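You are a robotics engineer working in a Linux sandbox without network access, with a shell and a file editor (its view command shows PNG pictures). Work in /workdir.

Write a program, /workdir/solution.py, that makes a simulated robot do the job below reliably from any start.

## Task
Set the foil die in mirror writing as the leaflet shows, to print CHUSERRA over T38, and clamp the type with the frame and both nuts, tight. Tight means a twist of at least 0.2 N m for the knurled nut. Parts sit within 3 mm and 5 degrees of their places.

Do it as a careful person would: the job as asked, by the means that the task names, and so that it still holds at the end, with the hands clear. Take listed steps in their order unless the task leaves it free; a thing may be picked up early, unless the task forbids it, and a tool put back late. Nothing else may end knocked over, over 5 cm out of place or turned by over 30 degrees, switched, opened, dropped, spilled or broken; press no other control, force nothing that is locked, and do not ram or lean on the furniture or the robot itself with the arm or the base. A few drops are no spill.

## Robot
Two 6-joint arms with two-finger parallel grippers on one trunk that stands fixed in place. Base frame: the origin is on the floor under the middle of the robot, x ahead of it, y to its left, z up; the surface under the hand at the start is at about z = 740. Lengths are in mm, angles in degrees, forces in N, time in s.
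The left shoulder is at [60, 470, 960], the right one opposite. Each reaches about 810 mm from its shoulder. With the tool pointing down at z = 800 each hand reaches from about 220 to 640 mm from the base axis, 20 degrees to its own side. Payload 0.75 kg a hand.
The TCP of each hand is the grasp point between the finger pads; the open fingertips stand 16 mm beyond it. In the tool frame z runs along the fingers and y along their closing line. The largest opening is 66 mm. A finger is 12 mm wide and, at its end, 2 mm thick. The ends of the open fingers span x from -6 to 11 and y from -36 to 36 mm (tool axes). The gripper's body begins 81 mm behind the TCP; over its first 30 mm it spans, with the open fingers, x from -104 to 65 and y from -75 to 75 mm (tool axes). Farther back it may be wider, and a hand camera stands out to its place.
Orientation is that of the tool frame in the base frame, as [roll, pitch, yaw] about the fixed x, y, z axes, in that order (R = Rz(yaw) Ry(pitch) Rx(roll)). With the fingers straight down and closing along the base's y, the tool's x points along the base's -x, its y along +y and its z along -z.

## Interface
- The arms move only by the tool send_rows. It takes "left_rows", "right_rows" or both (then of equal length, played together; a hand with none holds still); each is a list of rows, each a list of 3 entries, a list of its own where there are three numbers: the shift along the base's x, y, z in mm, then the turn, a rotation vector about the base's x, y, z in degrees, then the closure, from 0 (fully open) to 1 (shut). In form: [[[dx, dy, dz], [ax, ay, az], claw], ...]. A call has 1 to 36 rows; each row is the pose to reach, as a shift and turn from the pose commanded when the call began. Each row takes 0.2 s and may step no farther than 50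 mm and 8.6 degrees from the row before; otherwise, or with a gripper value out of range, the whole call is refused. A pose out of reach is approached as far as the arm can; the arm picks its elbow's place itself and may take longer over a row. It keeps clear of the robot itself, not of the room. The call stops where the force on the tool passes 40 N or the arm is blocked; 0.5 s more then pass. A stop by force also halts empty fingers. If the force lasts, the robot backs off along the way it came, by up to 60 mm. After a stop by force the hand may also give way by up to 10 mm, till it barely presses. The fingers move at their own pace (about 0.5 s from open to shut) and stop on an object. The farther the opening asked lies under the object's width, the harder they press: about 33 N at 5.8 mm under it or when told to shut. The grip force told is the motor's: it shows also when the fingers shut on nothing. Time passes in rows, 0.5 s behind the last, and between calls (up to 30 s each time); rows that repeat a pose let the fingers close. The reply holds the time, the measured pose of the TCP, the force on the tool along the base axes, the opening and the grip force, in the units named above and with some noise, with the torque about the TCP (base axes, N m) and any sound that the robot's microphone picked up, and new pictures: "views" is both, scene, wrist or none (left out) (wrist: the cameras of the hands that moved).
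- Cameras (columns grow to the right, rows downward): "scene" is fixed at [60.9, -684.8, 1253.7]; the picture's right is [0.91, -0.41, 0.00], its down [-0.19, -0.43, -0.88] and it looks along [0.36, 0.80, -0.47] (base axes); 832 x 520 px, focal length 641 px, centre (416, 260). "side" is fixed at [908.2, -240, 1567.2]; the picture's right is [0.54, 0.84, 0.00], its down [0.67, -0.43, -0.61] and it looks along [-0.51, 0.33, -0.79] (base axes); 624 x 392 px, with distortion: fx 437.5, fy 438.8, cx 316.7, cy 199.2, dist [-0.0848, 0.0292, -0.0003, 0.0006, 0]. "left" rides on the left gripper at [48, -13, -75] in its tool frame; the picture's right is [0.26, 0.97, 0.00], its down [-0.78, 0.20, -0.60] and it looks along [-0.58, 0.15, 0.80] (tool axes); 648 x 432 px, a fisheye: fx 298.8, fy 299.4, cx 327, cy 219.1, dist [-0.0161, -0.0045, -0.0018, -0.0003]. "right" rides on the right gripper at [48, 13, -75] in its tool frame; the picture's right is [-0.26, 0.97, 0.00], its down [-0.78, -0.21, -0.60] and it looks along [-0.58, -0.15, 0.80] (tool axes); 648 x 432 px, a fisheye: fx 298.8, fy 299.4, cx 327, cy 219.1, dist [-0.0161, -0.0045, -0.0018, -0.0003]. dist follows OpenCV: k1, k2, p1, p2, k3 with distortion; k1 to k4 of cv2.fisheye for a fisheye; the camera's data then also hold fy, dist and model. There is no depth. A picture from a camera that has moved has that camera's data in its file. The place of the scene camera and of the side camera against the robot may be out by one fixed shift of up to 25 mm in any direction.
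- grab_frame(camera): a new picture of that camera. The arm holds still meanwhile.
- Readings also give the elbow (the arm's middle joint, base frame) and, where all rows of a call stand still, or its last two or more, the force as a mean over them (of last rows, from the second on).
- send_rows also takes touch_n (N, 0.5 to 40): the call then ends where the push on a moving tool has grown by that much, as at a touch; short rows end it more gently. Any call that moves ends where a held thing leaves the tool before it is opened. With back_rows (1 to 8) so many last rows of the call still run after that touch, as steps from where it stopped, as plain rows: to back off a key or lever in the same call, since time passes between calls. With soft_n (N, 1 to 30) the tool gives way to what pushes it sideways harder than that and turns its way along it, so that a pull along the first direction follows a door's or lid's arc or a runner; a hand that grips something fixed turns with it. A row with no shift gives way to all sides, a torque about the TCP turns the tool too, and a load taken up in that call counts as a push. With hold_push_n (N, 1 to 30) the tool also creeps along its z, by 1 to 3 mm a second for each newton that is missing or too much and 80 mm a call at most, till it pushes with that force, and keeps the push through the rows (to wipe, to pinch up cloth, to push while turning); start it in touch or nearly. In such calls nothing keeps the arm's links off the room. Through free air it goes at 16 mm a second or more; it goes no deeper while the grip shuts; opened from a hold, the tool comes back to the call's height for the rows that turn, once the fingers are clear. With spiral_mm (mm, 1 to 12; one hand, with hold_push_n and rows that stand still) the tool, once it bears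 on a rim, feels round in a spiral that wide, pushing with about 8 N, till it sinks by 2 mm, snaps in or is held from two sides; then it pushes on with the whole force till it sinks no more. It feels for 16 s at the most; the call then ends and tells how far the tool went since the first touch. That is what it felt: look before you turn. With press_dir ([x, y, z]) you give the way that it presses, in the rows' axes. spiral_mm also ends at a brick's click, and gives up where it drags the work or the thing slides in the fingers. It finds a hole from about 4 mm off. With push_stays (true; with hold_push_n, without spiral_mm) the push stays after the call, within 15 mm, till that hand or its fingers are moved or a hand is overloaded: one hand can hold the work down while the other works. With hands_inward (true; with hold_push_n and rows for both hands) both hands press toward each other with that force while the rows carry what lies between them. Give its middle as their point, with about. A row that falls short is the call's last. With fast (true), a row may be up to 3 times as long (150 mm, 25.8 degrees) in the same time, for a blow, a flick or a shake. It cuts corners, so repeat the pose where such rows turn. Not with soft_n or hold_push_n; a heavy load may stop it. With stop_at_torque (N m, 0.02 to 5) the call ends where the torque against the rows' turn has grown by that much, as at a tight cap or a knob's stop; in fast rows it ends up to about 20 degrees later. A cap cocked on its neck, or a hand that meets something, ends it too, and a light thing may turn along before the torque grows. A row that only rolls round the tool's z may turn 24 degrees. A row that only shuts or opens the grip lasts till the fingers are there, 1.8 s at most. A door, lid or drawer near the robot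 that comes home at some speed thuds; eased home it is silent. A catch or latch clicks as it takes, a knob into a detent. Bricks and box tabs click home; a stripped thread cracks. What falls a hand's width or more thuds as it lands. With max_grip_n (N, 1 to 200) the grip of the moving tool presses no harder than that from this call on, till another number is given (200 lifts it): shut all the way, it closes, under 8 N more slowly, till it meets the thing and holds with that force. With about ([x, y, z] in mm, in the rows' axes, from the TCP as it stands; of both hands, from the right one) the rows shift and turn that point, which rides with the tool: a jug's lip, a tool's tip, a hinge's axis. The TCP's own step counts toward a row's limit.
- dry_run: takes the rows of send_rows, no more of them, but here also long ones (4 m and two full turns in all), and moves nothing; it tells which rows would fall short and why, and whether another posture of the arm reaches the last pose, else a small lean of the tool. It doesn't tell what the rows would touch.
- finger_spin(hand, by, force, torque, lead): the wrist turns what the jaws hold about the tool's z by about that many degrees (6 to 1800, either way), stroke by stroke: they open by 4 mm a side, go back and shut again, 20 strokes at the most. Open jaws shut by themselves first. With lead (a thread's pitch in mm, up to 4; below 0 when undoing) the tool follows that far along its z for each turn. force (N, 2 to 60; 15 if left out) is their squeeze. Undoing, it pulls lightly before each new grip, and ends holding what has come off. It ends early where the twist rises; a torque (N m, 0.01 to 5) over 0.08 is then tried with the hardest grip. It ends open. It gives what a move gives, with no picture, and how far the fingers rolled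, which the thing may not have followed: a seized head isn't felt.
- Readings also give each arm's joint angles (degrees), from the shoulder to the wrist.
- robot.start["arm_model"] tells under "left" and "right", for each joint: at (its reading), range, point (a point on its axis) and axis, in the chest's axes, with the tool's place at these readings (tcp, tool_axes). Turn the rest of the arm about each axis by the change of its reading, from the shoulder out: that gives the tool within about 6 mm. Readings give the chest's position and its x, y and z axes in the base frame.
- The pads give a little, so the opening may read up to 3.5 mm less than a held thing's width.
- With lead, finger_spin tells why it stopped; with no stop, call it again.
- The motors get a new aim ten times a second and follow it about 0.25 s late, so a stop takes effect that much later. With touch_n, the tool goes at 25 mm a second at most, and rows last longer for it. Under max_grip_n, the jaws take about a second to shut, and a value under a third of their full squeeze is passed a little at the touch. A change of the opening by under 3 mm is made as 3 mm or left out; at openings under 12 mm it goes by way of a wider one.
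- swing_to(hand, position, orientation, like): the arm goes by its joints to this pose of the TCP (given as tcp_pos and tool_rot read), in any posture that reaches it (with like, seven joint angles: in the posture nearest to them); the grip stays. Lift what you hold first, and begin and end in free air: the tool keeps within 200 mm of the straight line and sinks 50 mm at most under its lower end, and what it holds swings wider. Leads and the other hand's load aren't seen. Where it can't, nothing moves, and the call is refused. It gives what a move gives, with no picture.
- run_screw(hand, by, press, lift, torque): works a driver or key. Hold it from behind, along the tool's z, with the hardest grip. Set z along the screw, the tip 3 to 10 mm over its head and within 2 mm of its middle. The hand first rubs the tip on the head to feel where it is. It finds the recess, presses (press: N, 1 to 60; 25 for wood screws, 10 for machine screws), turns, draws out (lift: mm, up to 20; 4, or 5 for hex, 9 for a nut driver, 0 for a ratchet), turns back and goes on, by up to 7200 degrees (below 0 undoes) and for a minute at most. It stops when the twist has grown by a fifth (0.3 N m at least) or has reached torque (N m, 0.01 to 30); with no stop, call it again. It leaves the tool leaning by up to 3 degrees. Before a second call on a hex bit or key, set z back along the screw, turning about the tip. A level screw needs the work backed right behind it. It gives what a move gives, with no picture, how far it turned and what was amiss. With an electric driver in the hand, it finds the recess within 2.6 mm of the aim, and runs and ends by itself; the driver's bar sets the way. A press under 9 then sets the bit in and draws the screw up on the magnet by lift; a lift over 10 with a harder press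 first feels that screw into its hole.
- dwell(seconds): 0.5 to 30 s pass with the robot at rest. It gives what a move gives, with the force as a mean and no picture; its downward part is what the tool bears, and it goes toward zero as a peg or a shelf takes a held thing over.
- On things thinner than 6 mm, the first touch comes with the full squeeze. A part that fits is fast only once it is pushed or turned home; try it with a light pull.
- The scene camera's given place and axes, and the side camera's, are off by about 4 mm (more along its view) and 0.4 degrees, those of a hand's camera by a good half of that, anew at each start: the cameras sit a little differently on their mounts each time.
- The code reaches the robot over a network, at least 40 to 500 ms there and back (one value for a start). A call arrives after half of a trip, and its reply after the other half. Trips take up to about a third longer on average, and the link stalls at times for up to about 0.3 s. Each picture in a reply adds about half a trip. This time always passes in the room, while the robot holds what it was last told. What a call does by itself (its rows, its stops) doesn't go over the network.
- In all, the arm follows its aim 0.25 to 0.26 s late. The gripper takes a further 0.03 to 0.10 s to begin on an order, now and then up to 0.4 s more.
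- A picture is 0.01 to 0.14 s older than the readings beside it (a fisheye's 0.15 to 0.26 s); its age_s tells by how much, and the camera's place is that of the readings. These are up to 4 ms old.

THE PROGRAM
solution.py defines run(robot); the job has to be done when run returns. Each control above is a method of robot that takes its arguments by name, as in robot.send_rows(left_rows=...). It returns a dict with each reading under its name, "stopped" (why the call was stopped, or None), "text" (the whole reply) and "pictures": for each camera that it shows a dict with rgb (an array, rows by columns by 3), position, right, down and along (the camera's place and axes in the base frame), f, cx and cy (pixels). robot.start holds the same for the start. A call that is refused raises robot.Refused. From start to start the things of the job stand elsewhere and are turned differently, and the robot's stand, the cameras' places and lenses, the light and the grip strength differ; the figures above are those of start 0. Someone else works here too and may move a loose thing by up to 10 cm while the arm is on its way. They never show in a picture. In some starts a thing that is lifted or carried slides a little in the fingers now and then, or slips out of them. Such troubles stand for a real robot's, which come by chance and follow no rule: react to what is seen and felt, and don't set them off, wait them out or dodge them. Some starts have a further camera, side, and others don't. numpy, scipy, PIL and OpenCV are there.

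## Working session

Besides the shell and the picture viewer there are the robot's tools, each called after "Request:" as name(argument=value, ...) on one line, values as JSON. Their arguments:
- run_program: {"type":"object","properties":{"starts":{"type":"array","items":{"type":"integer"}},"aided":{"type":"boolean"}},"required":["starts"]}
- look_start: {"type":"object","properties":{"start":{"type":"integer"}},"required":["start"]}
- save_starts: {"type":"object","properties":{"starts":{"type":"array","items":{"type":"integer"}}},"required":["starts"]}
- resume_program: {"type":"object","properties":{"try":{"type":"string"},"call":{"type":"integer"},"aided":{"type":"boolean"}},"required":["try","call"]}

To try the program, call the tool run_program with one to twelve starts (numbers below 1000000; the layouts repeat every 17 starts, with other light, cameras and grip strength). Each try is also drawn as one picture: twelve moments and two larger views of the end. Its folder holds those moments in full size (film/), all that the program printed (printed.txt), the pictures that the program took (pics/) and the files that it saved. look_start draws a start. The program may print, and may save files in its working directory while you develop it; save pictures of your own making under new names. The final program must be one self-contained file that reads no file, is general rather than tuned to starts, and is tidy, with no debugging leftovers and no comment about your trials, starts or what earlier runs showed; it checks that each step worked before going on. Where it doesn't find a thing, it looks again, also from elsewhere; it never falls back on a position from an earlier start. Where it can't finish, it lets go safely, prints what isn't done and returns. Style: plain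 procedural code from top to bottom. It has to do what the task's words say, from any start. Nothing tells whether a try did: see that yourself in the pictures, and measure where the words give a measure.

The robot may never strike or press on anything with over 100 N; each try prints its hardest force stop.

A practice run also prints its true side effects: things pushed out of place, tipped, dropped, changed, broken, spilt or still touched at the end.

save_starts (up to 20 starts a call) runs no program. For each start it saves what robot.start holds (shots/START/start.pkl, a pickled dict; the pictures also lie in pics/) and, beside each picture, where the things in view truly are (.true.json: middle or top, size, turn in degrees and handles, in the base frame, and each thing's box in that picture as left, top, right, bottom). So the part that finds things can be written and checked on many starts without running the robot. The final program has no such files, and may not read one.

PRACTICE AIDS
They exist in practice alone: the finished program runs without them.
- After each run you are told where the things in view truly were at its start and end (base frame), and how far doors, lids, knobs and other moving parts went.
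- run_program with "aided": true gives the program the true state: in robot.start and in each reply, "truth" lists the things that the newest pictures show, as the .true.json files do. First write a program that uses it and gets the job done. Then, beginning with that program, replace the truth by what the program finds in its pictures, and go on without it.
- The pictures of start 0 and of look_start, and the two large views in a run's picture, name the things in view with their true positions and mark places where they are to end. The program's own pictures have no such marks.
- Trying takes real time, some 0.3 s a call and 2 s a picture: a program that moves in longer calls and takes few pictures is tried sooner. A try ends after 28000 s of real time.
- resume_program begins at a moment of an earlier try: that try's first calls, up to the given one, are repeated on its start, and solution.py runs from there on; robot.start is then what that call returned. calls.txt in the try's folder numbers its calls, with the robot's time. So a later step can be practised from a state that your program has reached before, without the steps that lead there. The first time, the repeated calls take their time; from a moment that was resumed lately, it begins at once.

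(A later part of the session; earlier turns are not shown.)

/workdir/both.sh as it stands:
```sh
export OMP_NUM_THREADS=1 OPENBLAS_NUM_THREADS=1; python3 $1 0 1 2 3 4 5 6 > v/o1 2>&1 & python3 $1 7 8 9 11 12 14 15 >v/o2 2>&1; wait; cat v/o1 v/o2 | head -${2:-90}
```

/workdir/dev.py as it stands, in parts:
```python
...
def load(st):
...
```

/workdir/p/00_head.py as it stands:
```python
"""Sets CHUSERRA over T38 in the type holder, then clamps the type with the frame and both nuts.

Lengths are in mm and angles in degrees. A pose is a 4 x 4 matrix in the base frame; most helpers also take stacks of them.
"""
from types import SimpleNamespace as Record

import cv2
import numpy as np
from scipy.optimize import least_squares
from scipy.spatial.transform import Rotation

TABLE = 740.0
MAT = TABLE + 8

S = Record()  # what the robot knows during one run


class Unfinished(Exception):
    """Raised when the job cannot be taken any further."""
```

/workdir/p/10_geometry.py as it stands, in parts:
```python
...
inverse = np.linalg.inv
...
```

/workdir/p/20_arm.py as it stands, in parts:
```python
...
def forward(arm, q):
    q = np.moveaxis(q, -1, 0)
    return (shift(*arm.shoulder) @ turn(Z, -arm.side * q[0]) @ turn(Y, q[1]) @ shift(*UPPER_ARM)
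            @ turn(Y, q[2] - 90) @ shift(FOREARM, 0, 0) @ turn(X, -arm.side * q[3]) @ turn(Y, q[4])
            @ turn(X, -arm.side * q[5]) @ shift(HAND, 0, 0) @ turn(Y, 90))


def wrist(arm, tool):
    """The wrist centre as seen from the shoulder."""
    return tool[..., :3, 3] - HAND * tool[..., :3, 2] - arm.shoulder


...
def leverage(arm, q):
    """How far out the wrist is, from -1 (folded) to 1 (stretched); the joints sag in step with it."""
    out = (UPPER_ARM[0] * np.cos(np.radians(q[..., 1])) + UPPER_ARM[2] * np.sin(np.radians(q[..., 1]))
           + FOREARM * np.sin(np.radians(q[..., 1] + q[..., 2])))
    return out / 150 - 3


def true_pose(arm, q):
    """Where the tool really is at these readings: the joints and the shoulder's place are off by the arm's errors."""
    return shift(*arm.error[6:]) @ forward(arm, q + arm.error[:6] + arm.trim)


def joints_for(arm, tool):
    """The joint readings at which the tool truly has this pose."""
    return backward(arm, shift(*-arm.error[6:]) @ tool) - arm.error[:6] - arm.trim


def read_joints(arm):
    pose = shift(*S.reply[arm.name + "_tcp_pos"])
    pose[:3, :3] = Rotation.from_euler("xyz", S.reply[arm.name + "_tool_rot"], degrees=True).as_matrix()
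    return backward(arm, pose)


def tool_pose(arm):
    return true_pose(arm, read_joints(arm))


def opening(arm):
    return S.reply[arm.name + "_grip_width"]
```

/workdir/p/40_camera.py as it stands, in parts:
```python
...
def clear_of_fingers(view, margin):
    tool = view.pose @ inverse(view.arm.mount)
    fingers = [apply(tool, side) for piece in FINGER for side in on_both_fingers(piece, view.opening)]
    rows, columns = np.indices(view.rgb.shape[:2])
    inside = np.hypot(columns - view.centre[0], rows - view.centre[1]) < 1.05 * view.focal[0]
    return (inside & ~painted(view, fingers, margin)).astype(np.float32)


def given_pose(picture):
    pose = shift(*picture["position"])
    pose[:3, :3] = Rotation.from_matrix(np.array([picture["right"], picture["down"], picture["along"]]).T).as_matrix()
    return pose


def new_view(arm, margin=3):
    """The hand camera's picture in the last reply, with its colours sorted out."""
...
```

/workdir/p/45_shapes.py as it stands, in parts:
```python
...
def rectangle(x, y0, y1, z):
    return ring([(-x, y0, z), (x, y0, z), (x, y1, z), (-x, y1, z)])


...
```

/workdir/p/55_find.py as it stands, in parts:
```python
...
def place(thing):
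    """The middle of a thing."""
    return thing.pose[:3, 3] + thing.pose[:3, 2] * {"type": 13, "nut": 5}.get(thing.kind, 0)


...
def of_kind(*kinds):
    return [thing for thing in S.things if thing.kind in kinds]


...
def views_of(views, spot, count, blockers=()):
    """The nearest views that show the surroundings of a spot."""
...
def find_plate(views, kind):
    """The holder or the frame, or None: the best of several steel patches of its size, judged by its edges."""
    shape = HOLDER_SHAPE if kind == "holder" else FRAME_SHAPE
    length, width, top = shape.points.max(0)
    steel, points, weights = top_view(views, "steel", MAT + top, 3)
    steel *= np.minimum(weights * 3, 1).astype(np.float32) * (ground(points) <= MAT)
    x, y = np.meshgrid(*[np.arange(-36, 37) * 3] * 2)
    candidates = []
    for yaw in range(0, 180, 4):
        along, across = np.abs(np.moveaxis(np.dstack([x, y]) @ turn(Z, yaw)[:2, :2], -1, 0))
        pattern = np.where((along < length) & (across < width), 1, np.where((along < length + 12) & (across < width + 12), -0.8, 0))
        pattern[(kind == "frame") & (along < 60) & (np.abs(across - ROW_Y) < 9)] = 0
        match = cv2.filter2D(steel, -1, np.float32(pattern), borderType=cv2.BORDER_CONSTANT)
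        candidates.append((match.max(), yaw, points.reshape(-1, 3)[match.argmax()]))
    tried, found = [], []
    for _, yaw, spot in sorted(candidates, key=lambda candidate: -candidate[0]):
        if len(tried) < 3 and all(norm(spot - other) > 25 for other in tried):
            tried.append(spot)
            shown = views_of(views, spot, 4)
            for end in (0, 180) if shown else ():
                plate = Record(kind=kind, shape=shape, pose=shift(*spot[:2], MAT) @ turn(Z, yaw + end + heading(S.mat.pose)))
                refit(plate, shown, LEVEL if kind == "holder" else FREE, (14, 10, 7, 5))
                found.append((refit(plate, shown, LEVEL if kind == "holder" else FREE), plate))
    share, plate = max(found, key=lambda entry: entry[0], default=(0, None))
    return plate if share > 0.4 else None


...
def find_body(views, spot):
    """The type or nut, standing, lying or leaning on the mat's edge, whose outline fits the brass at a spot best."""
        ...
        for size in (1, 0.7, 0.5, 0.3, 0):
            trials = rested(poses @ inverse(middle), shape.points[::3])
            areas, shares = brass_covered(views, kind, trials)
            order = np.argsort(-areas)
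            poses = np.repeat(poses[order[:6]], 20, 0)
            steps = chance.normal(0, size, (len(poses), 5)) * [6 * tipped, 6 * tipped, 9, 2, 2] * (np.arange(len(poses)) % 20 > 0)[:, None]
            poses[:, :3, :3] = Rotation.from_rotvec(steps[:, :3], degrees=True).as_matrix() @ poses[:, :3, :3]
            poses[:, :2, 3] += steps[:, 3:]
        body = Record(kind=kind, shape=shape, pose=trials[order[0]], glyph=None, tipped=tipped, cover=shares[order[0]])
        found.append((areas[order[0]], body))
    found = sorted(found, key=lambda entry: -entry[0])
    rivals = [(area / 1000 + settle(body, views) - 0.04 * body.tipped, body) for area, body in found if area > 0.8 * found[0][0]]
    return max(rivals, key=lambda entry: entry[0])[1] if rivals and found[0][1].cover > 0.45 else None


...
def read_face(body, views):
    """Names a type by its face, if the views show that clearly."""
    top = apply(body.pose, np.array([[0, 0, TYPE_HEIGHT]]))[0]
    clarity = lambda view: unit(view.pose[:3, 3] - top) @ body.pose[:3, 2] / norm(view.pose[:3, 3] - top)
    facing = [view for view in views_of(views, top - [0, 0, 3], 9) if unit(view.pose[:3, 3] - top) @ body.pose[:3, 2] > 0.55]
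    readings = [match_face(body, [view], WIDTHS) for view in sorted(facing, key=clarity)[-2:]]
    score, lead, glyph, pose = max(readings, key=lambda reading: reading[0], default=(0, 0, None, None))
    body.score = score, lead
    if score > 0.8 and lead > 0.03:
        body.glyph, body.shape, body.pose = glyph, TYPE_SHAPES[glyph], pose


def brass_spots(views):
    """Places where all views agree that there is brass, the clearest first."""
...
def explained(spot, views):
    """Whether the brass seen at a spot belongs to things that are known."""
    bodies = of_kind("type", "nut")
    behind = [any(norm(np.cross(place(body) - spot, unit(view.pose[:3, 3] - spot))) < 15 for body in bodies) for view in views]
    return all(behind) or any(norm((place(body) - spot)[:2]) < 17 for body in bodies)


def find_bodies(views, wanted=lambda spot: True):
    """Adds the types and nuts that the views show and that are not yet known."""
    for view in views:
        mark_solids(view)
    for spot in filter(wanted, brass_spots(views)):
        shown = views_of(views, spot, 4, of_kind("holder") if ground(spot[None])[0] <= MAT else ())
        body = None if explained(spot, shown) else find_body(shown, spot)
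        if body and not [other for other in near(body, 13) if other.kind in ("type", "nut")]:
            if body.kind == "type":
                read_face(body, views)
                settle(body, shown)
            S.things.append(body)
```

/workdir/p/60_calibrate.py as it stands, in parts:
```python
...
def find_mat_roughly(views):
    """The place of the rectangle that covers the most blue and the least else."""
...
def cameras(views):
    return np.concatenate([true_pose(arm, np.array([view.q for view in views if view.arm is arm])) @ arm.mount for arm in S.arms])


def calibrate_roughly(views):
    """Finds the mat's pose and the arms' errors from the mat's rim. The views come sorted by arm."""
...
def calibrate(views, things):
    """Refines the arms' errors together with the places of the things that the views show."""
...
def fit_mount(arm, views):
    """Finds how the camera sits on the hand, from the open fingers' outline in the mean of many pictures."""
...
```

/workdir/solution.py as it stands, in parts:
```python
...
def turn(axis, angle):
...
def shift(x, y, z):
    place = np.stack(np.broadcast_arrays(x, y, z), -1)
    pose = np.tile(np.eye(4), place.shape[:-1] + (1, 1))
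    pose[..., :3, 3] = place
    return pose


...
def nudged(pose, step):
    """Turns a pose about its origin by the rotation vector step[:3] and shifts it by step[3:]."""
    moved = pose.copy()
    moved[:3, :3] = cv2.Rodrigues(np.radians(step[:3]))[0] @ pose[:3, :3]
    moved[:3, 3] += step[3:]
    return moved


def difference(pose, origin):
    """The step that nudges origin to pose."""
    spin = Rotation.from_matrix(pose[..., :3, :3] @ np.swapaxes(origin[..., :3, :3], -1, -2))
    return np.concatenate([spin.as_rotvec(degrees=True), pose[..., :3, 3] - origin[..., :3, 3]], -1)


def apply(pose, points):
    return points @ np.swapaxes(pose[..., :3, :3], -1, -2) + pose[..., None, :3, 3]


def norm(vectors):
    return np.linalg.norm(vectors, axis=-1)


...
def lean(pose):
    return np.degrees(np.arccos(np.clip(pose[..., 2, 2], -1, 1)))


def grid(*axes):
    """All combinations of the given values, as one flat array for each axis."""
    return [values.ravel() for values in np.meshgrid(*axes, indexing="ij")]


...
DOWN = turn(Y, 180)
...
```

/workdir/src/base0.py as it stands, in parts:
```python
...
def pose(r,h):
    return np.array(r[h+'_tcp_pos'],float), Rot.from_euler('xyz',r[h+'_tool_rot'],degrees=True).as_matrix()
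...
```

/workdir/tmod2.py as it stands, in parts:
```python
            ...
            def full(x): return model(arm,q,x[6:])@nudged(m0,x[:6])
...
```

View /workdir/start0/pics/000_scene.png

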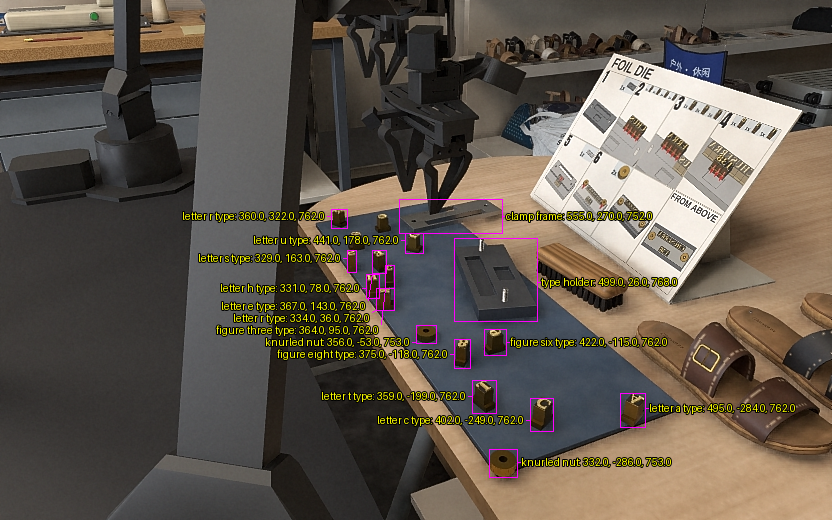

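```bash
cd /workdir; bash both.sh tfind.py; ls shots | head -30; ls runs/013_start0 runs/013_start0/film; cat mont.py
```

```text
0 t 2 8 [0.45 0.18 0.04 0.36] 
    nut tilt 0 d [0.46 1.05 0.8 ] dyaw 0 lean 7 None 0 cover 0.98
1 t 2 8 [0.53 0.49 0.04 0.35] 
    MISSING C [364.0, 13.0, 754.0] 0 (0, 999)
    A tilt 32 d [ 0.15 -3.13 -2.12] dyaw 0 lean 20 A [0.95 0.34] cover 0.64
2 t 2 8 [0.65 0.38 0.03 0.55] 
    3 tilt 0 d [ 1.16 -1.55 -3.48] dyaw 9 lean 103 None [0 0] cover 0.60
3 t 1 9 [0.45 0.36 0.05 0.32] 
4 t 2 8 [0.26 0.18 0.04 0.46] 
5 t 2 9 [0.15 0.49 0.03 0.45] 
    MISSING R [301.0, 61.0, 747.0] 90 (0, 999)
    8 tilt 0 d [ 0.95  0.49 -0.05] dyaw 2 lean 0 None [0.9  0.02] cover 0.85
6 t 2 8 [0.23 0.27 0.04 0.46] 
    S tilt 0 d [-0.52  0.72 -0.04] dyaw 3 lean 0 S [0.97 0.31] cover 0.80
    3 tilt 0 d [-0.6  -0.29  0.02] dyaw -5 lean 0 3 [0.98 0.22] cover 0.54
7 t 2 8 [0.55 0.33 0.04 0.59] 
    H tilt 0 d [-1.04 -4.18  0.01] dyaw -2 lean 0 H [0.94 0.23] cover 0.86
    E tilt 0 d [-0.95 -2.43 -0.03] dyaw 1 lean 0 E [0.97 0.21] cover 0.85
    R tilt 26 d [ 0.99 -2.71 -1.03] dyaw 0 lean 27 None [0 0] cover 0.70
    3 tilt 0 d [-0.22 -2.52  0.02] dyaw -3 lean 0 3 [0.98 0.2 ] cover 0.68
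    frame tilt 0 d [-1.36 -2.4   1.84] dyaw -0 lean 0  0 cover 0.00
    B tilt 0 d [-0.66 -2.94  0.03] dyaw 1 lean 0 B [0.96 0.09] cover 0.88
8 t 1 7 [0.41 0.39 0.05 0.39] 
    C tilt 0 d [ 2.47 -2.6  -3.47] dyaw -1 lean 103 None [0 0] cover 0.71
    S tilt 0 d [ 1.41 -2.52  3.19] dyaw 2 lean 13 S [0.98 0.32] cover 0.63
    MISSING nut [539.0, -147.0, 753.0] 0 (0, 999)
9 t 2 8 [0.25 0.35 0.05 0.14] 
    A tilt 0 d [-0.09 -1.35  0.04] dyaw -178 lean 0 None [0.79 0.27] cover 0.69
    T tilt 0 d [0.62 2.73 0.02] dyaw -1 lean 0 T [0.93 0.24] cover 0.76
    6 tilt 0 d [ 1.02  2.63 -0.01] dyaw 0 lean 0 6 [0.97 0.21] cover 0.73
11 t 2 8 [0.48 0.25 0.03 0.41] 
12 t 2 9 [0.37 0.19 0.06 0.82] 
14 t 1 8 [0.33 0.57 0.06 0.43] 
    U tilt 0 d [0.12 2.13 0.02] dyaw 4 lean 0 U [0.91 0.18] cover 0.82
    6 tilt 0 d [-0.39  1.99  0.06] dyaw -0 lean 0 6 [0.98 0.22] cover 0.76
    B tilt 0 d [-0.61 -0.38  0.01] dyaw -3 lean 0 B [0.98 0.09] cover 0.86
15 t 2 8 [0.27 0.36 0.08 0.23] 
    S tilt 0 d [-0.17 -0.16  0.09] dyaw -4 lean 0 S [0.99 0.34] cover 0.80
0
1
10
11
12
13
14
15
16
2
3
4
5
6
7
8
9
runs/013_start0:
calls.txt
film
film.png
log.pkl
pics
printed.txt
solution.py

runs/013_start0/film:
00_0s.png
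01_12s.png
02_33s.png
03_45s.png
04_57s.png
05_76s.png
06_95s.png
07_115s.png
08_130s.png
09_151s.png
10_186s.png
11_207s.png
import cv2, numpy as np, sys
def mont(files,out,cols=2,scale=1.0):
    ims=[cv2.imread(f) if isinstance(f,str) else f for f in files]
    ims=[cv2.resize(i,None,fx=scale,fy=scale,interpolation=cv2.INTER_CUBIC if scale>1 else cv2.INTER_AREA) for i in ims]
    H=max(i.shape[0] for i in ims); W=max(i.shape[1] for i in ims)
    ims=[np.pad(i,((0,H-i.shape[0]),(0,W-i.shape[1]),(0,0))) for i in ims]
    while len(ims)%cols: ims.append(np.zeros_like(ims[0]))
    cv2.imwrite(out,np.vstack([np.hstack(ims[i:i+cols]) for i in range(0,len(ims),cols)]))
if __name__=='__main__':
    mont(sys.argv[4:],sys.argv[1],int(sys.argv[2]),float(sys.argv[3]))
```

```bash
cd /workdir; df -h . | tail -1; du -sh runs; cat exp/e7.py | cut -c1-260; cut -c1-330 runs/010_start13/printed.txt | tail -32; ls runs/013_start0/pics | head -5; head -5 runs/013_start0/calls.txt | cut -c1-200
```

```text
/dev/vda        252G  2.7G   79G   4% /
1020M	runs
def main(robot):
    begin(robot)
    RH=rot(Z,-90.3); tH=np.array([388.1,20.6,748])
    h='right'; c=np.array([315,-196.,0]); R=down(122.5)
    go(robot,h,c+[0,0,820],R); grip(robot,h,.35)
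    for k in range(6): print(land(robot,h,c+[0,0,790],R))
    print(land(robot,h,c+[0,0,767],R)); grip(robot,h,1)
    go(robot,h,c+[0,0,840],R); st(robot,h,'knurled nut','lifted')
    t=tH+RH@[75,0,0]
    go(robot,h,t+[0,0,90],R)
    for k in range(10): print(land(robot,h,t+[0,0,64],R,learn=.5))
    st(robot,h,'knurled nut','over')
    print(land(robot,h,t+[0,0,56],R,rise=14)); st(robot,h,'knurled nut','on')
    S.r=robot.send_rows(right_rows=[[[0,0,0],[0,0,0],1]]*2,hold_push_n=5,spiral_mm=3); print(rest(S.r)); st(robot,h,'knurled nut','spiral')
    for k in range(3):
        S.r=robot.send_rows(right_rows=[[[0,0,0],[0,0,-15*i],1] for i in range(1,5)],hold_push_n=3); print(rest(S.r)); st(robot,h,'knurled nut','turned')
    for k in range(5):
        S.r=robot.finger_spin(hand=h,by=360 if k<2 else 1800,force=15,torque=.3,lead=1.25); LOG.append(('spin',h,None,S.r)); print(rest(S.r))
        st(robot,h,'knurled nut','spun')
        if 'nothing' in str(S.r['stopped']): break
lifted tcp [ 315.19 -195.24  840.27] [315.0, -196.0, 827.0] -35.0 0 w 23.0 holder [388.0, 21.0, 768.0] -90.0 q5 -75.8
[ 0.84 -0.57  0.47]
[-0.38  0.19  0.42]
[-0.3  -0.01 -0.5 ]
[0.24 0.17 0.91]
[0.49 0.91 0.02]
[ 0.9  -0.39 -0.18]
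[ 0.51 -0.3   0.82]
[-0.14 -0.11  0.35]
[ 0.19 -0.4  -0.6 ]
[-0.17  0.1  -0.17]
over tcp [387.53 -54.3  811.83] [388.0, -54.0, 799.0] -35.0 0 w 23.0 holder [388.0, 21.0, 768.0] -90.0 q5 -71.2
[ 0.04 -0.05  1.21]
on tcp [387.75 -54.45 805.21] [389.0, -54.0, 792.0] -35.0 0 w 23.0 holder [388.0, 21.0, 768.0] -90.0 q5 -71.5
{'stopped': 'stopped in row 2 (right hand): it sank and bears again, or is held from two sides; the commanded pose is now the measured one', 'clock': 97.7, 'right_tcp_pos': [387.5, -56.5, 803.0], 'right_tool_rot': [178.4, 3.1, -59.7], 'right_force': [-7.5, -9.7, -2.5], 'right_wrist_torque': [0.36, -0.34, -0.06], 'right_grip_widt
spiral tcp [387.04 -54.4  801.97] [388.0, -54.0, 789.0] -35.0 0 w 23.0 holder [388.0, 21.0, 768.0] -90.0 q5 -71.6
{'stopped': None, 'clock': 100.2, 'right_tcp_pos': [387.6, -56.9, 801.9], 'right_tool_rot': [179.3, 1.8, -119.3], 'right_force': [6.1, 5.8, 10.4], 'right_wrist_torque': [-0.28, 0.62, 0.03], 'right_grip_width': 23.2, 'right_finger_force': 32.5, 'right_joint angles': [51.2, 44.2, 0.0, 71.9, 1.1, 62.2, -10.1], "right joints allow a
turned tcp [387.12 -54.24 801.36] [388.0, -54.0, 789.0] -94.0 0 w 23.2 holder [388.0, 21.0, 768.0] -90.0 q5 -10.1
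{'stopped': None, 'clock': 102.5, 'right_tcp_pos': [387.2, -57.3, 801.1], 'right_tool_rot': [-179.3, 2.5, -179.2], 'right_force': [-13.6, -17.4, 2.8], 'right_wrist_torque': [0.46, 0.07, 0.03], 'right_grip_width': 23.2, 'right_finger_force': 33.4, 'right_joint angles': [52.5, 44.7, 0.0, 71.2, -2.6, 63.2, 52.9], "right joints allo
turned tcp [387.06 -54.23 801.18] [388.0, -54.0, 789.0] -155.0 0 w 23.2 holder [388.0, 21.0, 768.0] -90.0 q5 52.9
{'stopped': None, 'clock': 105.2, 'right_tcp_pos': [386.8, -56.9, 800.4], 'right_tool_rot': [-178.8, 4.0, 121.0], 'right_force': [-10.2, -13.5, 11.3], 'right_wrist_torque': [-0.15, 0.2, 0.09], 'right_grip_width': 23.0, 'right_finger_force': 33.3, 'right_joint angles': [52.9, 47.3, 0.0, 66.4, -3.4, 68.9, 113.2], "right joints all
turned tcp [387.05 -54.08 800.61] [388.0, -54.0, 789.0] 145.0 0 w 23.0 holder [388.0, 21.0, 768.0] -90.0 q5 113.2
{'stopped': None, 'clock': 179.2, 'right_tcp_pos': [387.8, -55.4, 787.8], 'right_tool_rot': [178.4, 3.5, 57.5], 'right_force': [-4.1, -5.5, -0.2], 'right_wrist_torque': [0.23, -0.2, 0.05], 'right_grip_width': 65.9, 'right_finger_force': 0.1, 'right_joint angles': [52.4, 49.3, 0.0, 64.9, -2.0, 69.1, 175.5], 'fingers rolled': 258.
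spun tcp [387.92 -52.78 787.71] [388.0, -54.0, 788.0] -118.0 0 w 65.9 holder [388.0, 21.0, 768.0] -90.0 q5 175.5
{'stopped': 'the arm has no room for the strokes', 'clock': 207.2, 'right_tcp_pos': [387.6, -55.7, 787.8], 'right_tool_rot': [179.1, 3.8, 65.2], 'right_force': [6.8, 8.5, 0.9], 'right_wrist_torque': [-0.24, 0.27, 0.03], 'right_grip_width': 23.2, 'right_finger_force': 12.6, 'right_joint angles': [52.3, 49.4, 0.0, 64.8, -1.8, 69.2
spun tcp [387.71 -53.11 787.68] [388.0, -54.0, 788.0] -119.0 0 w 23.2 holder [388.0, 21.0, 768.0] -90.0 q5 167.8
{'stopped': 'the arm has no room for the strokes', 'clock': 232.2, 'right_tcp_pos': [388.1, -56.2, 787.1], 'right_tool_rot': [179.8, 3.4, 56.8], 'right_force': [-1.8, 0.9, 0.9], 'right_wrist_torque': [0.05, -0.24, 0.05], 'right_grip_width': 23.2, 'right_finger_force': 16.2, 'right_joint angles': [51.8, 49.4, 0.0, 64.9, -0.5, 69.
spun tcp [388.11 -53.78 786.74] [388.0, -54.0, 788.0] -119.0 0 w 23.2 holder [388.0, 21.0, 768.0] -90.0 q5 175.1
{'stopped': 'the arm has no room for the strokes', 'clock': 259.2, 'right_tcp_pos': [388.1, -55.9, 786.4], 'right_tool_rot': [-180.0, 3.4, 64.7], 'right_force': [-4.7, -6.0, 0.8], 'right_wrist_torque': [0.24, -0.27, 0.1], 'right_grip_width': 22.7, 'right_finger_force': 16.0, 'right_joint angles': [51.9, 49.4, 0.0, 65.0, -0.7, 68
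spun tcp [388.11 -53.44 786.08] [389.0, -54.0, 788.0] -121.0 0 w 22.7 holder [389.0, 21.0, 768.0] -90.0 q5 167.5
{'stopped': 'the arm has no room for the strokes', 'clock': 284.6, 'right_tcp_pos': [388.4, -55.6, 785.9], 'right_tool_rot': [-179.9, 3.2, 64.5], 'right_force': [-4.0, -5.4, 0.4], 'right_wrist_torque': [0.22, -0.27, 0.1], 'right_grip_width': 22.4, 'right_finger_force': 13.5, 'right_joint angles': [51.8, 49.5, 0.0, 65.0, -0.6, 68
spun tcp [388.4  -53.15 785.56] [389.0, -54.0, 788.0] -123.0 0 w 22.4 holder [389.0, 21.0, 768.0] -90.0 q5 167.5
000_left.json
000_left.png
000_right.json
000_right.png
000_scene.json
1 1.7 s swing_to
2 3.6 s swing_to
3 6.3 s send_rows
4 9.2 s send_rows
5 11.9 s send_rows
```

```bash
cd /workdir; cp -r p p_old3
python3 - <<'EOF'
import re
s=open('p/00_head.py').read()
s=s.replace('''class Unfinished(Exception):''','''class Mishap(Exception):
    """Raised when a step did not work and has to be tried anew."""


class Unfinished(Exception):''')
open('p/00_head.py','w').write(s)
s=open('p/20_arm.py').read()
s=s.replace(" + arm.trim","").replace(" - arm.trim","")
open('p/20_arm.py','w').write(s)
s=open('p/55_find.py').read()
s=s.replace("    body.score = score, lead\n","")
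s=s.replace("body = None if explained(spot, shown) else find_body(shown, spot)","body = None if not shown or explained(spot, shown) else find_body(shown, spot)")
open('p/55_find.py','w').write(s)
EOF
cat > p/30_motion.py <<'EOF'
# ---------------------------------------------------------------- motion

WIDEST = 66.0
REACH = 578.0  # from the shoulder to the wrist
UP = np.array([0, 0, 1.0])


def lag(arm, q):
    """How far the soft joints rest from their aim when they arrive in their present directions."""
    out = leverage(arm, q)
    sag = np.array([0, 1.19 + 0.54 * out, 0.44 + 0.1 * out, 0, -0.07, 0])
    friction = np.array([0.15, 1.08 + 0.24 * out, 0.43, 0.17, 0.26, 0.15])
    return sag - arm.direction * friction + arm.bias[(arm.direction > 0).astype(int), np.arange(6)]


def restart(arm):
    """Takes the arm's present pose as the one that it was sent to."""
    arm.aim = arm.farthest = read_joints(arm)
    arm.goal = tool_pose(arm)


def play(arm, aims, **options):
    """Sends joint aims as rows, in as many calls as the limits ask for."""
    rows = [arm.aim]
    for aim in aims:
        step = difference(forward(arm, aim), forward(arm, rows[-1]))
        parts = int(max(norm(step[:3]) / 7.8, norm(step[3:]) / 44, np.abs(aim - rows[-1]).max() / 12)) + 1
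        rows += list(np.linspace(rows[-1], aim, parts + 1)[1:])
    rows = np.array(rows[1:])
    while len(rows):
        steps = difference(forward(arm, rows[:36]), forward(arm, arm.aim))
        count = int(np.cumprod(norm(steps[:, :3]) < 165).sum())
        message = [[step[3:].tolist(), step[:3].tolist(), arm.closure] for step in steps[:count]]
        S.reply = S.robot.send_rows(**{arm.name + "_rows": message}, **(options if count == len(rows) else {}))
        arm.aim, rows = rows[count - 1], rows[count:]
        if S.reply["stopped"]:
            restart(arm)
            arm.astray = True
            raise Mishap(S.reply["stopped"])


def follow(arm, path, **options):
    """Leads the joints along a path, aiming ahead of them by their lag."""
    aims = []
    for q in path:
        arm.direction = np.where((q - arm.farthest) * arm.direction < -0.15, -arm.direction, arm.direction)
        arm.farthest = np.where((q - arm.farthest) * arm.direction > 0, q, arm.farthest)
        aims.append(q - lag(arm, q))
    arm.goal = true_pose(arm, path[-1])
    play(arm, aims + aims[-1:], **options)


def eased(share):
    share = np.clip(share, 0, 1)
    return share**2 * (3 - 2 * share)


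def line(arm, start, end, pace):
    """Joint path of a straight move between two tool poses, at pace mm a row and slow at both ends."""
    step = difference(end, start)
    count = int(max(norm(step[3:]) / pace, norm(step[:3]) / min(pace, 5))) + 3
    return joints_for(arm, np.array([nudged(start, step * share) for share in eased(np.arange(1, count + 1) / count)]))


def move(arm, *poses, pace=4, **options):
    """Goes straight from one tool pose to the next."""
    follow(arm, np.concatenate([line(arm, start, end, pace) for start, end in zip((arm.goal,) + poses, poses)]), **options)


def sweep(arm, start, end):
    """Joint path between two tool poses that turns the wrist the way its joints allow and keeps the height between theirs."""
    first, last = joints_for(arm, start), joints_for(arm, end)
    count = int(max(norm(end[:3, 3] - start[:3, 3]) / 28, np.abs(last - first).max() / 6)) + 2
    share = np.arange(1, count + 1)[:, None] / count
    share = (share + eased(share)) / 2
    poses = true_pose(arm, first + (last - first) * share)
    poses[:, 2, 3] = start[2, 3] + (end[2, 3] - start[2, 3]) * share[:, 0]
    return joints_for(arm, within_reach(arm, poses, REACH + 10))


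def within_reach(arm, poses, reach):
    """Tool poses drawn towards the shoulder, where they lie too far from it."""
    x, y, z = np.moveaxis(wrist(arm, poses) - arm.error[6:], -1, 0)
    share = np.minimum(np.sqrt(reach**2 - z**2) / np.hypot(x, y) - 1, 0)
    return shift(x * share, y * share, 0) @ poses


def land(arm, pose, tolerance, way=-UP, loop=0.7, **options):
    """Brings the tool to rest at a pose. The joints stick when they start from rest, so each try comes in anew along
    the given way, with a loop of some degrees for the joints that would hardly turn, and is corrected by the last miss.
    """
    q = joints_for(arm, pose)
    back = joints_for(arm, shift(*-10 * way) @ pose) - q
    aside = np.where(np.abs(back) > 0.1, np.sign(back), -arm.direction) * np.maximum(loop - np.abs(back), 0)
    share = np.arange(1, 11)[:, None] / 10
    arrival = q + back * (1 - eased((share - 0.2) / 0.8)) + aside * (1 - eased(share * 2))
    for _ in range(6):
        follow(arm, np.r_[line(arm, arm.goal, true_pose(arm, q + back + aside), 8), arrival], **options)
        arm.bias[(arm.direction > 0).astype(int), np.arange(6)] += np.clip(0.6 * (read_joints(arm) - q), -0.4, 0.4)
        if norm(tool_pose(arm)[:3, 3] - pose[:3, 3]) < tolerance:
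            break


def anchor(arm, pose):
    """Swings the motors' aim to a pose in free air, so that it is exactly known again."""
    q = joints_for(arm, pose)
    aim = forward(arm, q)
    angles = Rotation.from_matrix(aim[:3, :3]).as_euler("xyz", degrees=True)
    S.reply = S.robot.swing_to(hand=arm.name, position=aim[:3, 3].tolist(), orientation=angles.tolist(), like=np.insert(q, 2, 0).tolist())
    restart(arm)
    arm.aim, arm.astray = q, False


def set_jaws(arm, width):
    """Opens or shuts the fingers. Tells the opening that they then have."""
    closure = float(np.clip(1 - width / WIDEST, 0, 1))
    if closure != arm.closure:
        arm.closure = closure
        play(arm, [arm.aim] * 2)
    return opening(arm)


EOF
cat > p/62_room.py <<'EOF'
# ---------------------------------------------------------------- keeping clear of things

CELL = 1.5
# Room left for the brush, the sandals and the leaflet behind the mat: middle, yaw, half length and width, height.
BEHIND_MAT = [(179, -48, -82, 75, 24, 42), (189, -308, -87, 128, 45, 78), (330, -330, 0, 90, 170, 80), (400, 30, 0, 142, 200, 250)]
FINGER_POINTS = np.array([(x, y, z) for z in (16.4, 13, 9, 4, -2, -10) for y in (1.8 - 0.1 * z, 9.7 - 0.41 * z)
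                          for x in np.linspace(0.355 * z - 7.7, 9.8 - 0.2 * z, 3 if z > 5 else 4)])
KNUCKLE_POINTS = np.array([(x, 9.7 - 0.41 * z, z) for z in (-20, -34, -50) for x in (0.355 * z - 7.7, 0, 9.8 - 0.3 * z)])
BODY_POINTS = np.array([(x, y, z) for x, across, z in ((65, 22, -78), (45, 30, -72), (22, 75, -81), (-22, 75, -81), (-50, 22, -81),
                                                       (-75, 22, -83), (-104, 22, -90), (-90, 22, -125), (50, 30, -130))
                        for y in np.linspace(-across, across, across // 9 + 1)])


def corners(thing):
    """The eight corners of each box of a thing."""
    return apply(thing.pose, thing.shape.boxes[:, np.stack(grid([0, 1], [0, 1], [0, 1]), 1), [0, 1, 2]])


def cells(points):
    return (points[..., :2] + [0, 750]) / CELL


def mapped(chart, points):
    column, row = np.moveaxis(np.rint(cells(points)).astype(int), -1, 0)
    return chart[np.clip(row, 0, len(chart) - 1), np.clip(column, 0, chart.shape[1] - 1)]


def chart_heights(solids):
    heights = np.full((1000, 660), TABLE, np.float32)
    for solid in sorted(solids, key=lambda solid: solid[:, 2].max()):
        cv2.fillConvexPoly(heights, cv2.convexHull(np.int32(cells(solid) * 8)), solid[:, 2].max(), shift=3)
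    return heights


def room_without(*things):
    """Charts of the heights of all other things, widened by three margins, and of the distance from them on the mat."""
    solids = [solid for thing in [S.mat] + S.things if not any(thing is other for other in things) for solid in corners(thing)]
    for x, y, yaw, length, width, height in BEHIND_MAT:
        solids.append(apply(S.mat.pose @ shift(x, y, TABLE - MAT) @ turn(Z, yaw), rectangle(length, -width, width, height)[:, 0]))
    heights = chart_heights(solids)
    tight, roomy, wide = (cv2.dilate(heights, cv2.getStructuringElement(cv2.MORPH_ELLIPSE, (size, size))) for size in (3, 7, 15))
    free = (np.abs(heights - MAT) < 1) & (chart_heights(S.reserved) == TABLE)
    return Record(tight=tight, roomy=roomy, wide=wide, gap=cv2.distanceTransform(np.uint8(free), cv2.DIST_L2, 5) * CELL)


def headroom(chart, tools, points):
    """How far the lowest of some points of the hand stays above what is under it."""
    points = apply(tools, points)
    return (points[..., 2] - mapped(chart, points)).min(-1)


def spread(points, widths):
    """Points of a finger on both fingers, for jaws of any array of openings."""
    both = np.concatenate([points, points * [1, -1, 1]])
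    return both + np.sign(both * [0, 1, 0]) * np.asarray(widths)[..., None, None] / 2


def effort(arm, tools, widths, room):
    """How awkward tool poses are for an arm; infinite where it cannot get there or the hand would hit something."""
    tilt, span = 180 - lean(tools), norm(wrist(arm, tools) - arm.error[6:])
    cost = np.where((tilt < 56) & (span < REACH), (tilt / 30) ** 2 + (np.maximum(span - 550, 0) / 30) ** 2, np.inf)
    which = np.isfinite(cost)
    _, shoulder, elbow, roll, pitch, spin = np.abs(joints_for(arm, tools[which]).T)
    usable = (shoulder < 66) & (elbow < 160) & (roll < 100) & (pitch > 20) & (pitch < 116) & (spin < 163)
    cost[which] += np.where(usable, (spin / 170) ** 4 + np.maximum(35 - pitch, 0) / 15, np.inf)
    which = np.isfinite(cost)
    tools, widths = tools[which], np.broadcast_to(widths, cost.shape)[which]
    fingers, knuckles = spread(FINGER_POINTS, widths), spread(KNUCKLE_POINTS, widths)
    tight, roomy, wide = np.inf, headroom(room.roomy, tools, fingers), np.inf
    for way_in in (tools, tools @ shift(0, 0, -18)):
        tight = np.minimum(tight, headroom(room.tight, way_in, fingers))
        wide = np.min(np.broadcast_arrays(wide, headroom(room.wide, way_in, BODY_POINTS), headroom(room.roomy, way_in, knuckles)), 0)
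    cost[which] += np.where((tight > 0.7) & (wide > 5), np.clip(2.5 - tight, 0, 2) / 2 + (roomy < 0.7) + np.maximum(15 - wide, 0) / 10, np.inf)
    return cost


def clearance(arm, tools, room):
    """How far the hand and its load stay above everything."""
    points = [spread(FINGER_POINTS, opening(arm)), spread(KNUCKLE_POINTS, opening(arm)), BODY_POINTS]
    if arm.load:
        points.append(apply(arm.hold, arm.load.shape.points[::5]))
    return headroom(room.wide, tools, np.concatenate(points))


def raised(arm, pose, height):
    return within_reach(arm, shift(0, 0, max(height - pose[2, 3], 0)) @ pose, REACH + 8)


def travel(arm, pose, **options):
    """Goes up, across at the lowest height that is clear, and down to a tool pose. The other arm first makes way."""
    for other in S.arms:
        if other is not arm:
            park(other)
    room = room_without(arm.load)
    for height in MAT + np.array([85, 110, 140, 180]):
        start, end = raised(arm, arm.goal, height), raised(arm, pose, height)
        across = sweep(arm, start, end)
        if clearance(arm, true_pose(arm, across), room).min() > 14:
            break
    up = [line(arm, arm.goal, start, 12)] if arm.goal[2, 3] < height - 1 else []
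    down = [line(arm, end, pose, 12)] if pose[2, 3] < height - 1 else []
    arm.parked = False
    follow(arm, np.concatenate(up + [across] + down), **options)


def parking_pose(arm):
    return shift(330, 450 * arm.side, 950) @ DOWN


def park(arm):
    if not arm.parked:
        travel(arm, parking_pose(arm))
        arm.parked = True


EOF
cat > p/65_plan.py <<'EOF'
# ---------------------------------------------------------------- choosing grips and places

PAD = np.array([2.3, 0, 14])  # where the finger pads touch, in the tool frame
REGRIP = 3.0  # the cost of setting a thing down on the way


def grips_on(thing):
    """All ways to hold a thing: the tool's poses in the thing's frame, the widths gripped and the costs."""
    if thing.kind == "type":
        ways = [(yaw, 19, 16, 100) for yaw in (0, 180)] + [(yaw, 15, WIDTHS.get(thing.glyph, 15), 140) for yaw in (90, 270)]
    elif thing.kind == "nut":
        ways = [(yaw, 5, 25, 40) for yaw in range(0, 360, 30)]
    else:
        ways = [(yaw, 4.2, width, 40) for yaw in (0, 180) for width in (60, 18.4)]
    grips = [(shift(0, 0, height) @ turn(Z, yaw) @ DOWN @ turn(Y, tilt) @ shift(*-PAD - [0, 0, back]), width, back / 4)
             for yaw, height, width, most in ways for tilt in range(-most, most + 1, 10) for back in (0, 2)]
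    return [np.array(column) for column in zip(*grips)]


def jaws_for(widths, play=10):
    return np.minimum(widths + play, WIDEST)


def efforts(poses, grips, widths, room):
    """The effort of holding a thing at some poses (rows) with some grips (columns), first for the left arm, then the right."""
    return np.concatenate([effort(arm, poses[:, None] @ grips, jaws_for(widths), room) for arm in S.arms], 1)


def free_places(thing, postures, step, room):
    """Poses of a thing on free parts of the mat, and their costs."""
    points = thing.shape.points[::4]
    x, y, yaw = grid(np.arange(-96, 97, step), np.arange(-288, 289, step), np.arange(0, 360, 30))
    postures = shift(0, 0, -apply(postures, thing.shape.points)[..., 2].min(1)) @ postures
    poses = ((S.mat.pose @ shift(x, y, 0) @ turn(Z, yaw))[:, None] @ postures).reshape(-1, 4, 4)
    gap = mapped(room.gap, apply(poses, points)).min(1)
    cost = np.maximum(25 - gap, 0) / 12 + norm(poses[:, :3, 3] - place(thing)) / 500
    return poses[gap > 9], cost[gap > 9]


def standing(thing):
    return lean(thing.pose) < 8


def route(thing, goal):
    """Places to take a thing to, with the cost that remains from each; the grips that are feasible then decide.

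    The goal is a function that gives the poses in which a thing has to be held on its way into its seat, or None for
    any free place on the mat. Gives the cost for each arm and grip, and the places to set the thing down.
    """


EOF
```

```text
(no output)
```

```bash
cd /workdir; 
cat > p/65_plan.py <<'EOF'
# ---------------------------------------------------------------- choosing grips and places

PAD = np.array([2.3, 0, 14])  # where the finger pads touch, in the tool frame
PLAY = 10.0  # how much wider than a thing the jaws open
REGRIP = 3.0  # the cost of setting a thing down on its way
# Ways to come at a grip when room or reach is short: turned against the faces, or with less play; and their costs.
MAKESHIFTS = [(np.eye(4), PLAY, 0), (np.eye(4), 6, 1.5)] + [
    (shift(*PAD) @ turn(axis, angle) @ shift(*-PAD), PLAY + 2, 2.5) for axis, angle in ((Z, 20), (Z, -20), (X, 15), (X, -15))]
UPRIGHT = np.eye(4)[None]
ROCKING = np.r_[UPRIGHT, turn(X, np.array([-22, -11, 11, 22])), turn(Y, np.array([-7, 7]))]  # a type let go so comes upright
LYING = np.r_[turn(Y, np.array([-90, 90])), turn(X, np.array([-102.5, 102.5]))]


def grips_on(thing):
    """All ways to hold a thing: the tool's poses in the thing's frame, the widths gripped and the costs."""
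    if thing.kind == "type":
        ways = [(yaw, 19, 16, 100) for yaw in (0, 180)] + [(yaw, 15, WIDTHS.get(thing.glyph, 14), 140) for yaw in (90, 270)]
    elif thing.kind == "nut":
        ways = [(yaw, 5, 25, 40) for yaw in range(0, 360, 30)]
    else:
        ways = [(yaw, 4.2, width, 40) for yaw in (0, 180) for width in (60, 18.4)]
    grips = [(shift(0, 0, height) @ turn(Z, yaw) @ DOWN @ turn(Y, tilt) @ shift(*-PAD - [0, 0, back]), width, back / 4)
             for yaw, height, width, most in ways for tilt in range(-most, most + 1, 10) for back in (0, 2)]
    return [np.array(column) for column in zip(*grips)]


def efforts(tools, widths, room):
    """The effort of tool poses for the left arm and, behind those along the last axis, for the right arm."""
    return np.concatenate([effort(arm, tools, np.minimum(widths, WIDEST), room) for arm in S.arms], -1)


def free_places(thing, postures, step, room):
    """Poses of a thing on free parts of the mat, and their costs."""
    x, y, yaw = grid(np.arange(-96, 97, step), np.arange(-288, 289, step), np.arange(0, 360, 30))
    postures = shift(0, 0, -apply(postures, thing.shape.points)[..., 2].min(1)) @ postures
    poses = ((S.mat.pose @ shift(x, y, 0) @ turn(Z, yaw))[:, None] @ postures).reshape(-1, 4, 4)
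    gap = mapped(room.gap, apply(poses, thing.shape.points[::7])).min(1)
    cost = np.maximum(25 - gap, 0) / 12 + norm(poses[:, :3, 3] - place(thing)) / 500 + lean(poses) % 90 / 12
    return poses[gap > 9], cost[gap > 9]


def standing(thing):
    return lean(thing.pose) < 8


def seat_efforts(seat, grips, widths, room):
    """The effort of putting a part into its seat with each arm and grip."""
    cost = efforts(S.holder.pose @ seat.ways[:, :, None] @ grips, widths + PLAY, room).mean(1).min(0)
    return np.where(np.tile((widths == seat.width) & (lean(grips) > 179 - seat.tilt), 2), cost, np.inf)


def plan_move(thing, seat):
    """The next move on the easiest way of a thing into its seat or, with no seat, to a free place, upright; or None."""
    room = room_without(thing)
    grips, widths, extra = grips_on(thing)
    picks = np.array([efforts(thing.pose @ grips @ twist, widths + play, room) + np.tile(extra + cost * (1 + 9 * (widths > 30)), 2)
                      for twist, play, cost in MAKESHIFTS])
    pick, extra = picks.min(0), np.tile(extra, 2)
    if seat:
        places, left = np.zeros((0, 4, 4)), np.zeros(0)
        finish = seat_efforts(seat, grips, widths, room)
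    else:
        places, left = free_places(thing, UPRIGHT, 24, room) if lean(thing.pose) < 45 else free_places(thing, ROCKING, 48, room)
        finish = np.min(efforts(places[:, None] @ grips, widths + PLAY, room) + left[:, None], 0, initial=np.inf)
    to_go = finish
    if (pick + finish).min() > REGRIP + 2:
        stops, costs = free_places(thing, UPRIGHT, 24, room) if seat or lean(thing.pose) < 45 else free_places(thing, LYING, 48, room)
        holding = efforts(stops[:, None] @ grips, widths + PLAY, room)
        for _ in range(2):
            onward = costs + REGRIP + (holding + extra + to_go).min(1)
            to_go = np.minimum(finish, np.min(holding + onward[:, None], 0, initial=np.inf))
        places, left = np.r_[places, stops], np.r_[left, onward]
    best = (pick + to_go).argmin()
    if np.isinf(pick + to_go)[best]:
        return None
    twist, play, _ = MAKESHIFTS[picks[:, best].argmin()]
    arm, index = divmod(best, len(grips))
    return Record(arm=S.arms[arm], grip=grips[index], twist=twist, width=widths[index], jaws=min(widths[index] + play, WIDEST),
                  seat=seat if finish[best] <= to_go[best] else None, places=places, left=left)


def best_place(arm, plan):
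    """Of the planned places, the one that suits the way in which the thing now lies in the fingers."""
    room = room_without(arm.load)
    crowded = mapped(room.gap, apply(plan.places, arm.load.shape.points[::7])).min(1) < 9
    for grip in (inverse(arm.hold), plan.grip):
        cost = effort(arm, plan.places @ grip, min(plan.width + PLAY, WIDEST), room) + plan.left + np.where(crowded, np.inf, 0)
        if np.isfinite(cost).any():
            return plan.places[cost.argmin()]
    return None


EOF
cat > p/70_look.py <<'EOF'
# ---------------------------------------------------------------- looking around

# Tool poses for the survey, in the mat's frame and for the left arm: place, yaw, tilt.
SURVEY = [(-70, 270, 200, 0, 0), (-30, 260, 130, 0, 30), (-20, 130, 135, -20, -25), (30, 200, 130, 45, 30), (30, 260, 130, 45, 30),
          (-30, 200, 130, 90, 30), (-30, 80, 130, 90, 30), (30, 20, 130, 90, 30), (30, 140, 130, -135, 30),
          (-30, 260, 130, -135, 30), (30, 260, 130, -90, 30), (0, 290, 135, -90, 10)]


def look(arm, pose, margin=3):
    travel(arm, pose, views="wrist")
    return new_view(arm, margin)


def survey(margin=3):
    """Views of the whole mat and the table round it, first with the left arm, then with the right."""
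    views = []
    for arm in S.arms:
        set_jaws(arm, WIDEST)
        for x, y, z, yaw, tilt in SURVEY:
            pose = within_reach(arm, S.mat.pose @ shift(x, y * arm.side, z) @ turn(Z, yaw * arm.side) @ DOWN @ turn(Y, tilt), 565)
            if np.isfinite(effort(arm, pose[None], WIDEST, room_without())[0]):
                views.append(look(arm, pose, margin))
    return views


def get_bearings():
    """Finds the mat, and from it the errors of the arms and cameras. Gives the views of the survey."""
    views = []
    for arm in S.arms:
        arm.mount = inverse(tool_pose(arm)) @ given_pose(S.reply["pictures"][arm.name])
        views.append(new_view(arm, 10))
    for arm in S.arms:
        anchor(arm, parking_pose(arm))
    for arm in S.arms:
        follow(arm, sweep(arm, arm.goal, shift(380, 200 * arm.side, 1000) @ DOWN @ turn(Y, 10)), views="wrist")
        views.append(new_view(arm, 10))
        follow(arm, sweep(arm, arm.goal, parking_pose(arm)))
    S.mat = Record(kind="mat", shape=MAT_SHAPE, pose=find_mat_roughly(views))
    views = sorted(views + survey(10), key=lambda view: -view.arm.side)
    for arm in S.arms:
        park(arm)
        fit_mount(arm, [view for view in views if view.arm is arm])
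    for view, pose in zip(views, cameras(views)):
        view.pose = pose
        view.clear = clear_of_fingers(view, 4)
    aims = [joints_for(arm, arm.goal) for arm in S.arms]
    calibrate_roughly(views)
    calibrate(views, [S.mat])
    for arm, q in zip(S.arms, aims):
        arm.goal = true_pose(arm, q)
    return views


def close_views(spot, count):
    """Views of a spot from near by and from different sides, by the arm that gets there best."""
    yaw, tilt, back = grid(np.arange(0, 360, 20), [-35, -20, 0, 15, 30], [75, 115])
    poses = shift(*spot) @ turn(Z, yaw) @ DOWN @ turn(Y, tilt) @ shift(-12, 0, -back)
    costs = efforts(poses, WIDEST, room_without()).reshape(2, -1) + ((tilt - 20) / 25) ** 2 + (back - 75) / 15
    arm, cost = S.arms[costs.min(1).argmin()], costs[costs.min(1).argmin()]
    eyes, views = (poses @ arm.mount)[:, :3, 3], []
    while len(views) < count and np.isfinite(cost).any():
        best = cost.argmin()
        views.append(look(arm, poses[best]))
        cost = cost + 12 * np.exp(-(norm(eyes - eyes[best]) / 60) ** 2)
    return views


def forget(*things):
    S.things = [thing for thing in S.things if not any(thing is other for other in things)]


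def loose(*kinds):
    return [thing for thing in of_kind(*kinds) if not thing.seat]


def around(spot, distance):
    return lambda other: norm((other - spot)[:2]) < distance


def examine(spot):
    """Finds out anew, from close views, which types and nuts there are at a spot."""
    views = close_views(spot, 3)
    if views:
        forget(*[body for body in loose("type", "nut") if around(spot, 20)(place(body))])
        for body in find_bodies(views, around(spot, 35)):
            body.examined = True


def clear_up(views, wanted=lambda spot: True):
    """Finds the types and nuts in some views, then takes a close look at all that stays doubtful. Tells if there were any."""
    count = len(S.things)
    doubtful = [place(body) for body in find_bodies(views, wanted) if not standing(body) or body.kind == "type" and not body.glyph]
    for spot in filter(wanted, brass_spots(views)):
        if not explained(spot, views_of(views, spot, 4)) and not any(map(around(spot, 30), doubtful)):
            doubtful.append(spot)
    for spot in sorted(doubtful, key=lambda spot: spot[1])[:10]:
        examine(spot)
    return len(S.things) > count


def search(spot):
    """Looks over the table from near by, beginning round a spot, until a type or nut turns up that was not known."""
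    x, y = grid([-120, 0, 120], np.arange(-360, 361, 120))
    places = apply(S.mat.pose, np.c_[x, y, np.full(len(x), 10)])
    for centre in [spot, *sorted(places, key=lambda other: norm(other - spot))]:
        if clear_up(close_views(centre + 40 * UP, 2), around(centre, 130)):
            return True
    return False


EOF
python3 - <<'EOF'
s=open('p/55_find.py').read()
s=s.replace('''    """Adds the types and nuts that the views show and that are not yet known."""
    for view in views:''','''    """Adds the types and nuts that the views show and that are not yet known, and gives them."""
    count = len(S.things)
    for view in views:''')
s=s.replace('''            S.things.append(body)
''','''            S.things.append(body)
    return S.things[count:]
''')
s=s.replace("glyph=None, tipped=tipped, cover=shares[order[0]])","glyph=None, seat=None, examined=False, tipped=tipped, cover=shares[order[0]])")
s=s.replace("plate = Record(kind=kind, shape=shape, pose=","plate = Record(kind=kind, shape=shape, glyph=None, seat=None, pose=")
open('p/55_find.py','w').write(s)
EOF
python3 - <<'EOF'
import json,glob
for st in range(17):
    T={}
    for f in glob.glob(f'/workdir/shots/{st}/pics/*.true.json')+glob.glob(f'/workdir/shots/{st}/*.true.json'):
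        d=json.load(open(f)); d=d if isinstance(d,list) else d.get('things',d)
        for t in d: T[(t['name'],tuple(t['centre']))]=t
    print(st,len(T),[k[1] for k in T if k[0]=='type board'])
print(list(T.values())[0])
EOF
```

```text
0 16 []
1 16 []
2 16 []
3 16 []
4 16 []
5 16 []
6 16 []
7 16 []
8 16 []
9 16 []
10 16 []
11 16 []
12 16 []
13 16 []
14 16 []
15 16 []
16 16 []
{'name': 'type holder', 'centre': [385.0, -117.0, 768.0], 'size': [185.0, 80.0, 40.0], 'yaw': -90.0, 'tilt': 0, 'foot_top_z': [748.0, 788.0], 'box': [69, 16, 238, 147]}
```

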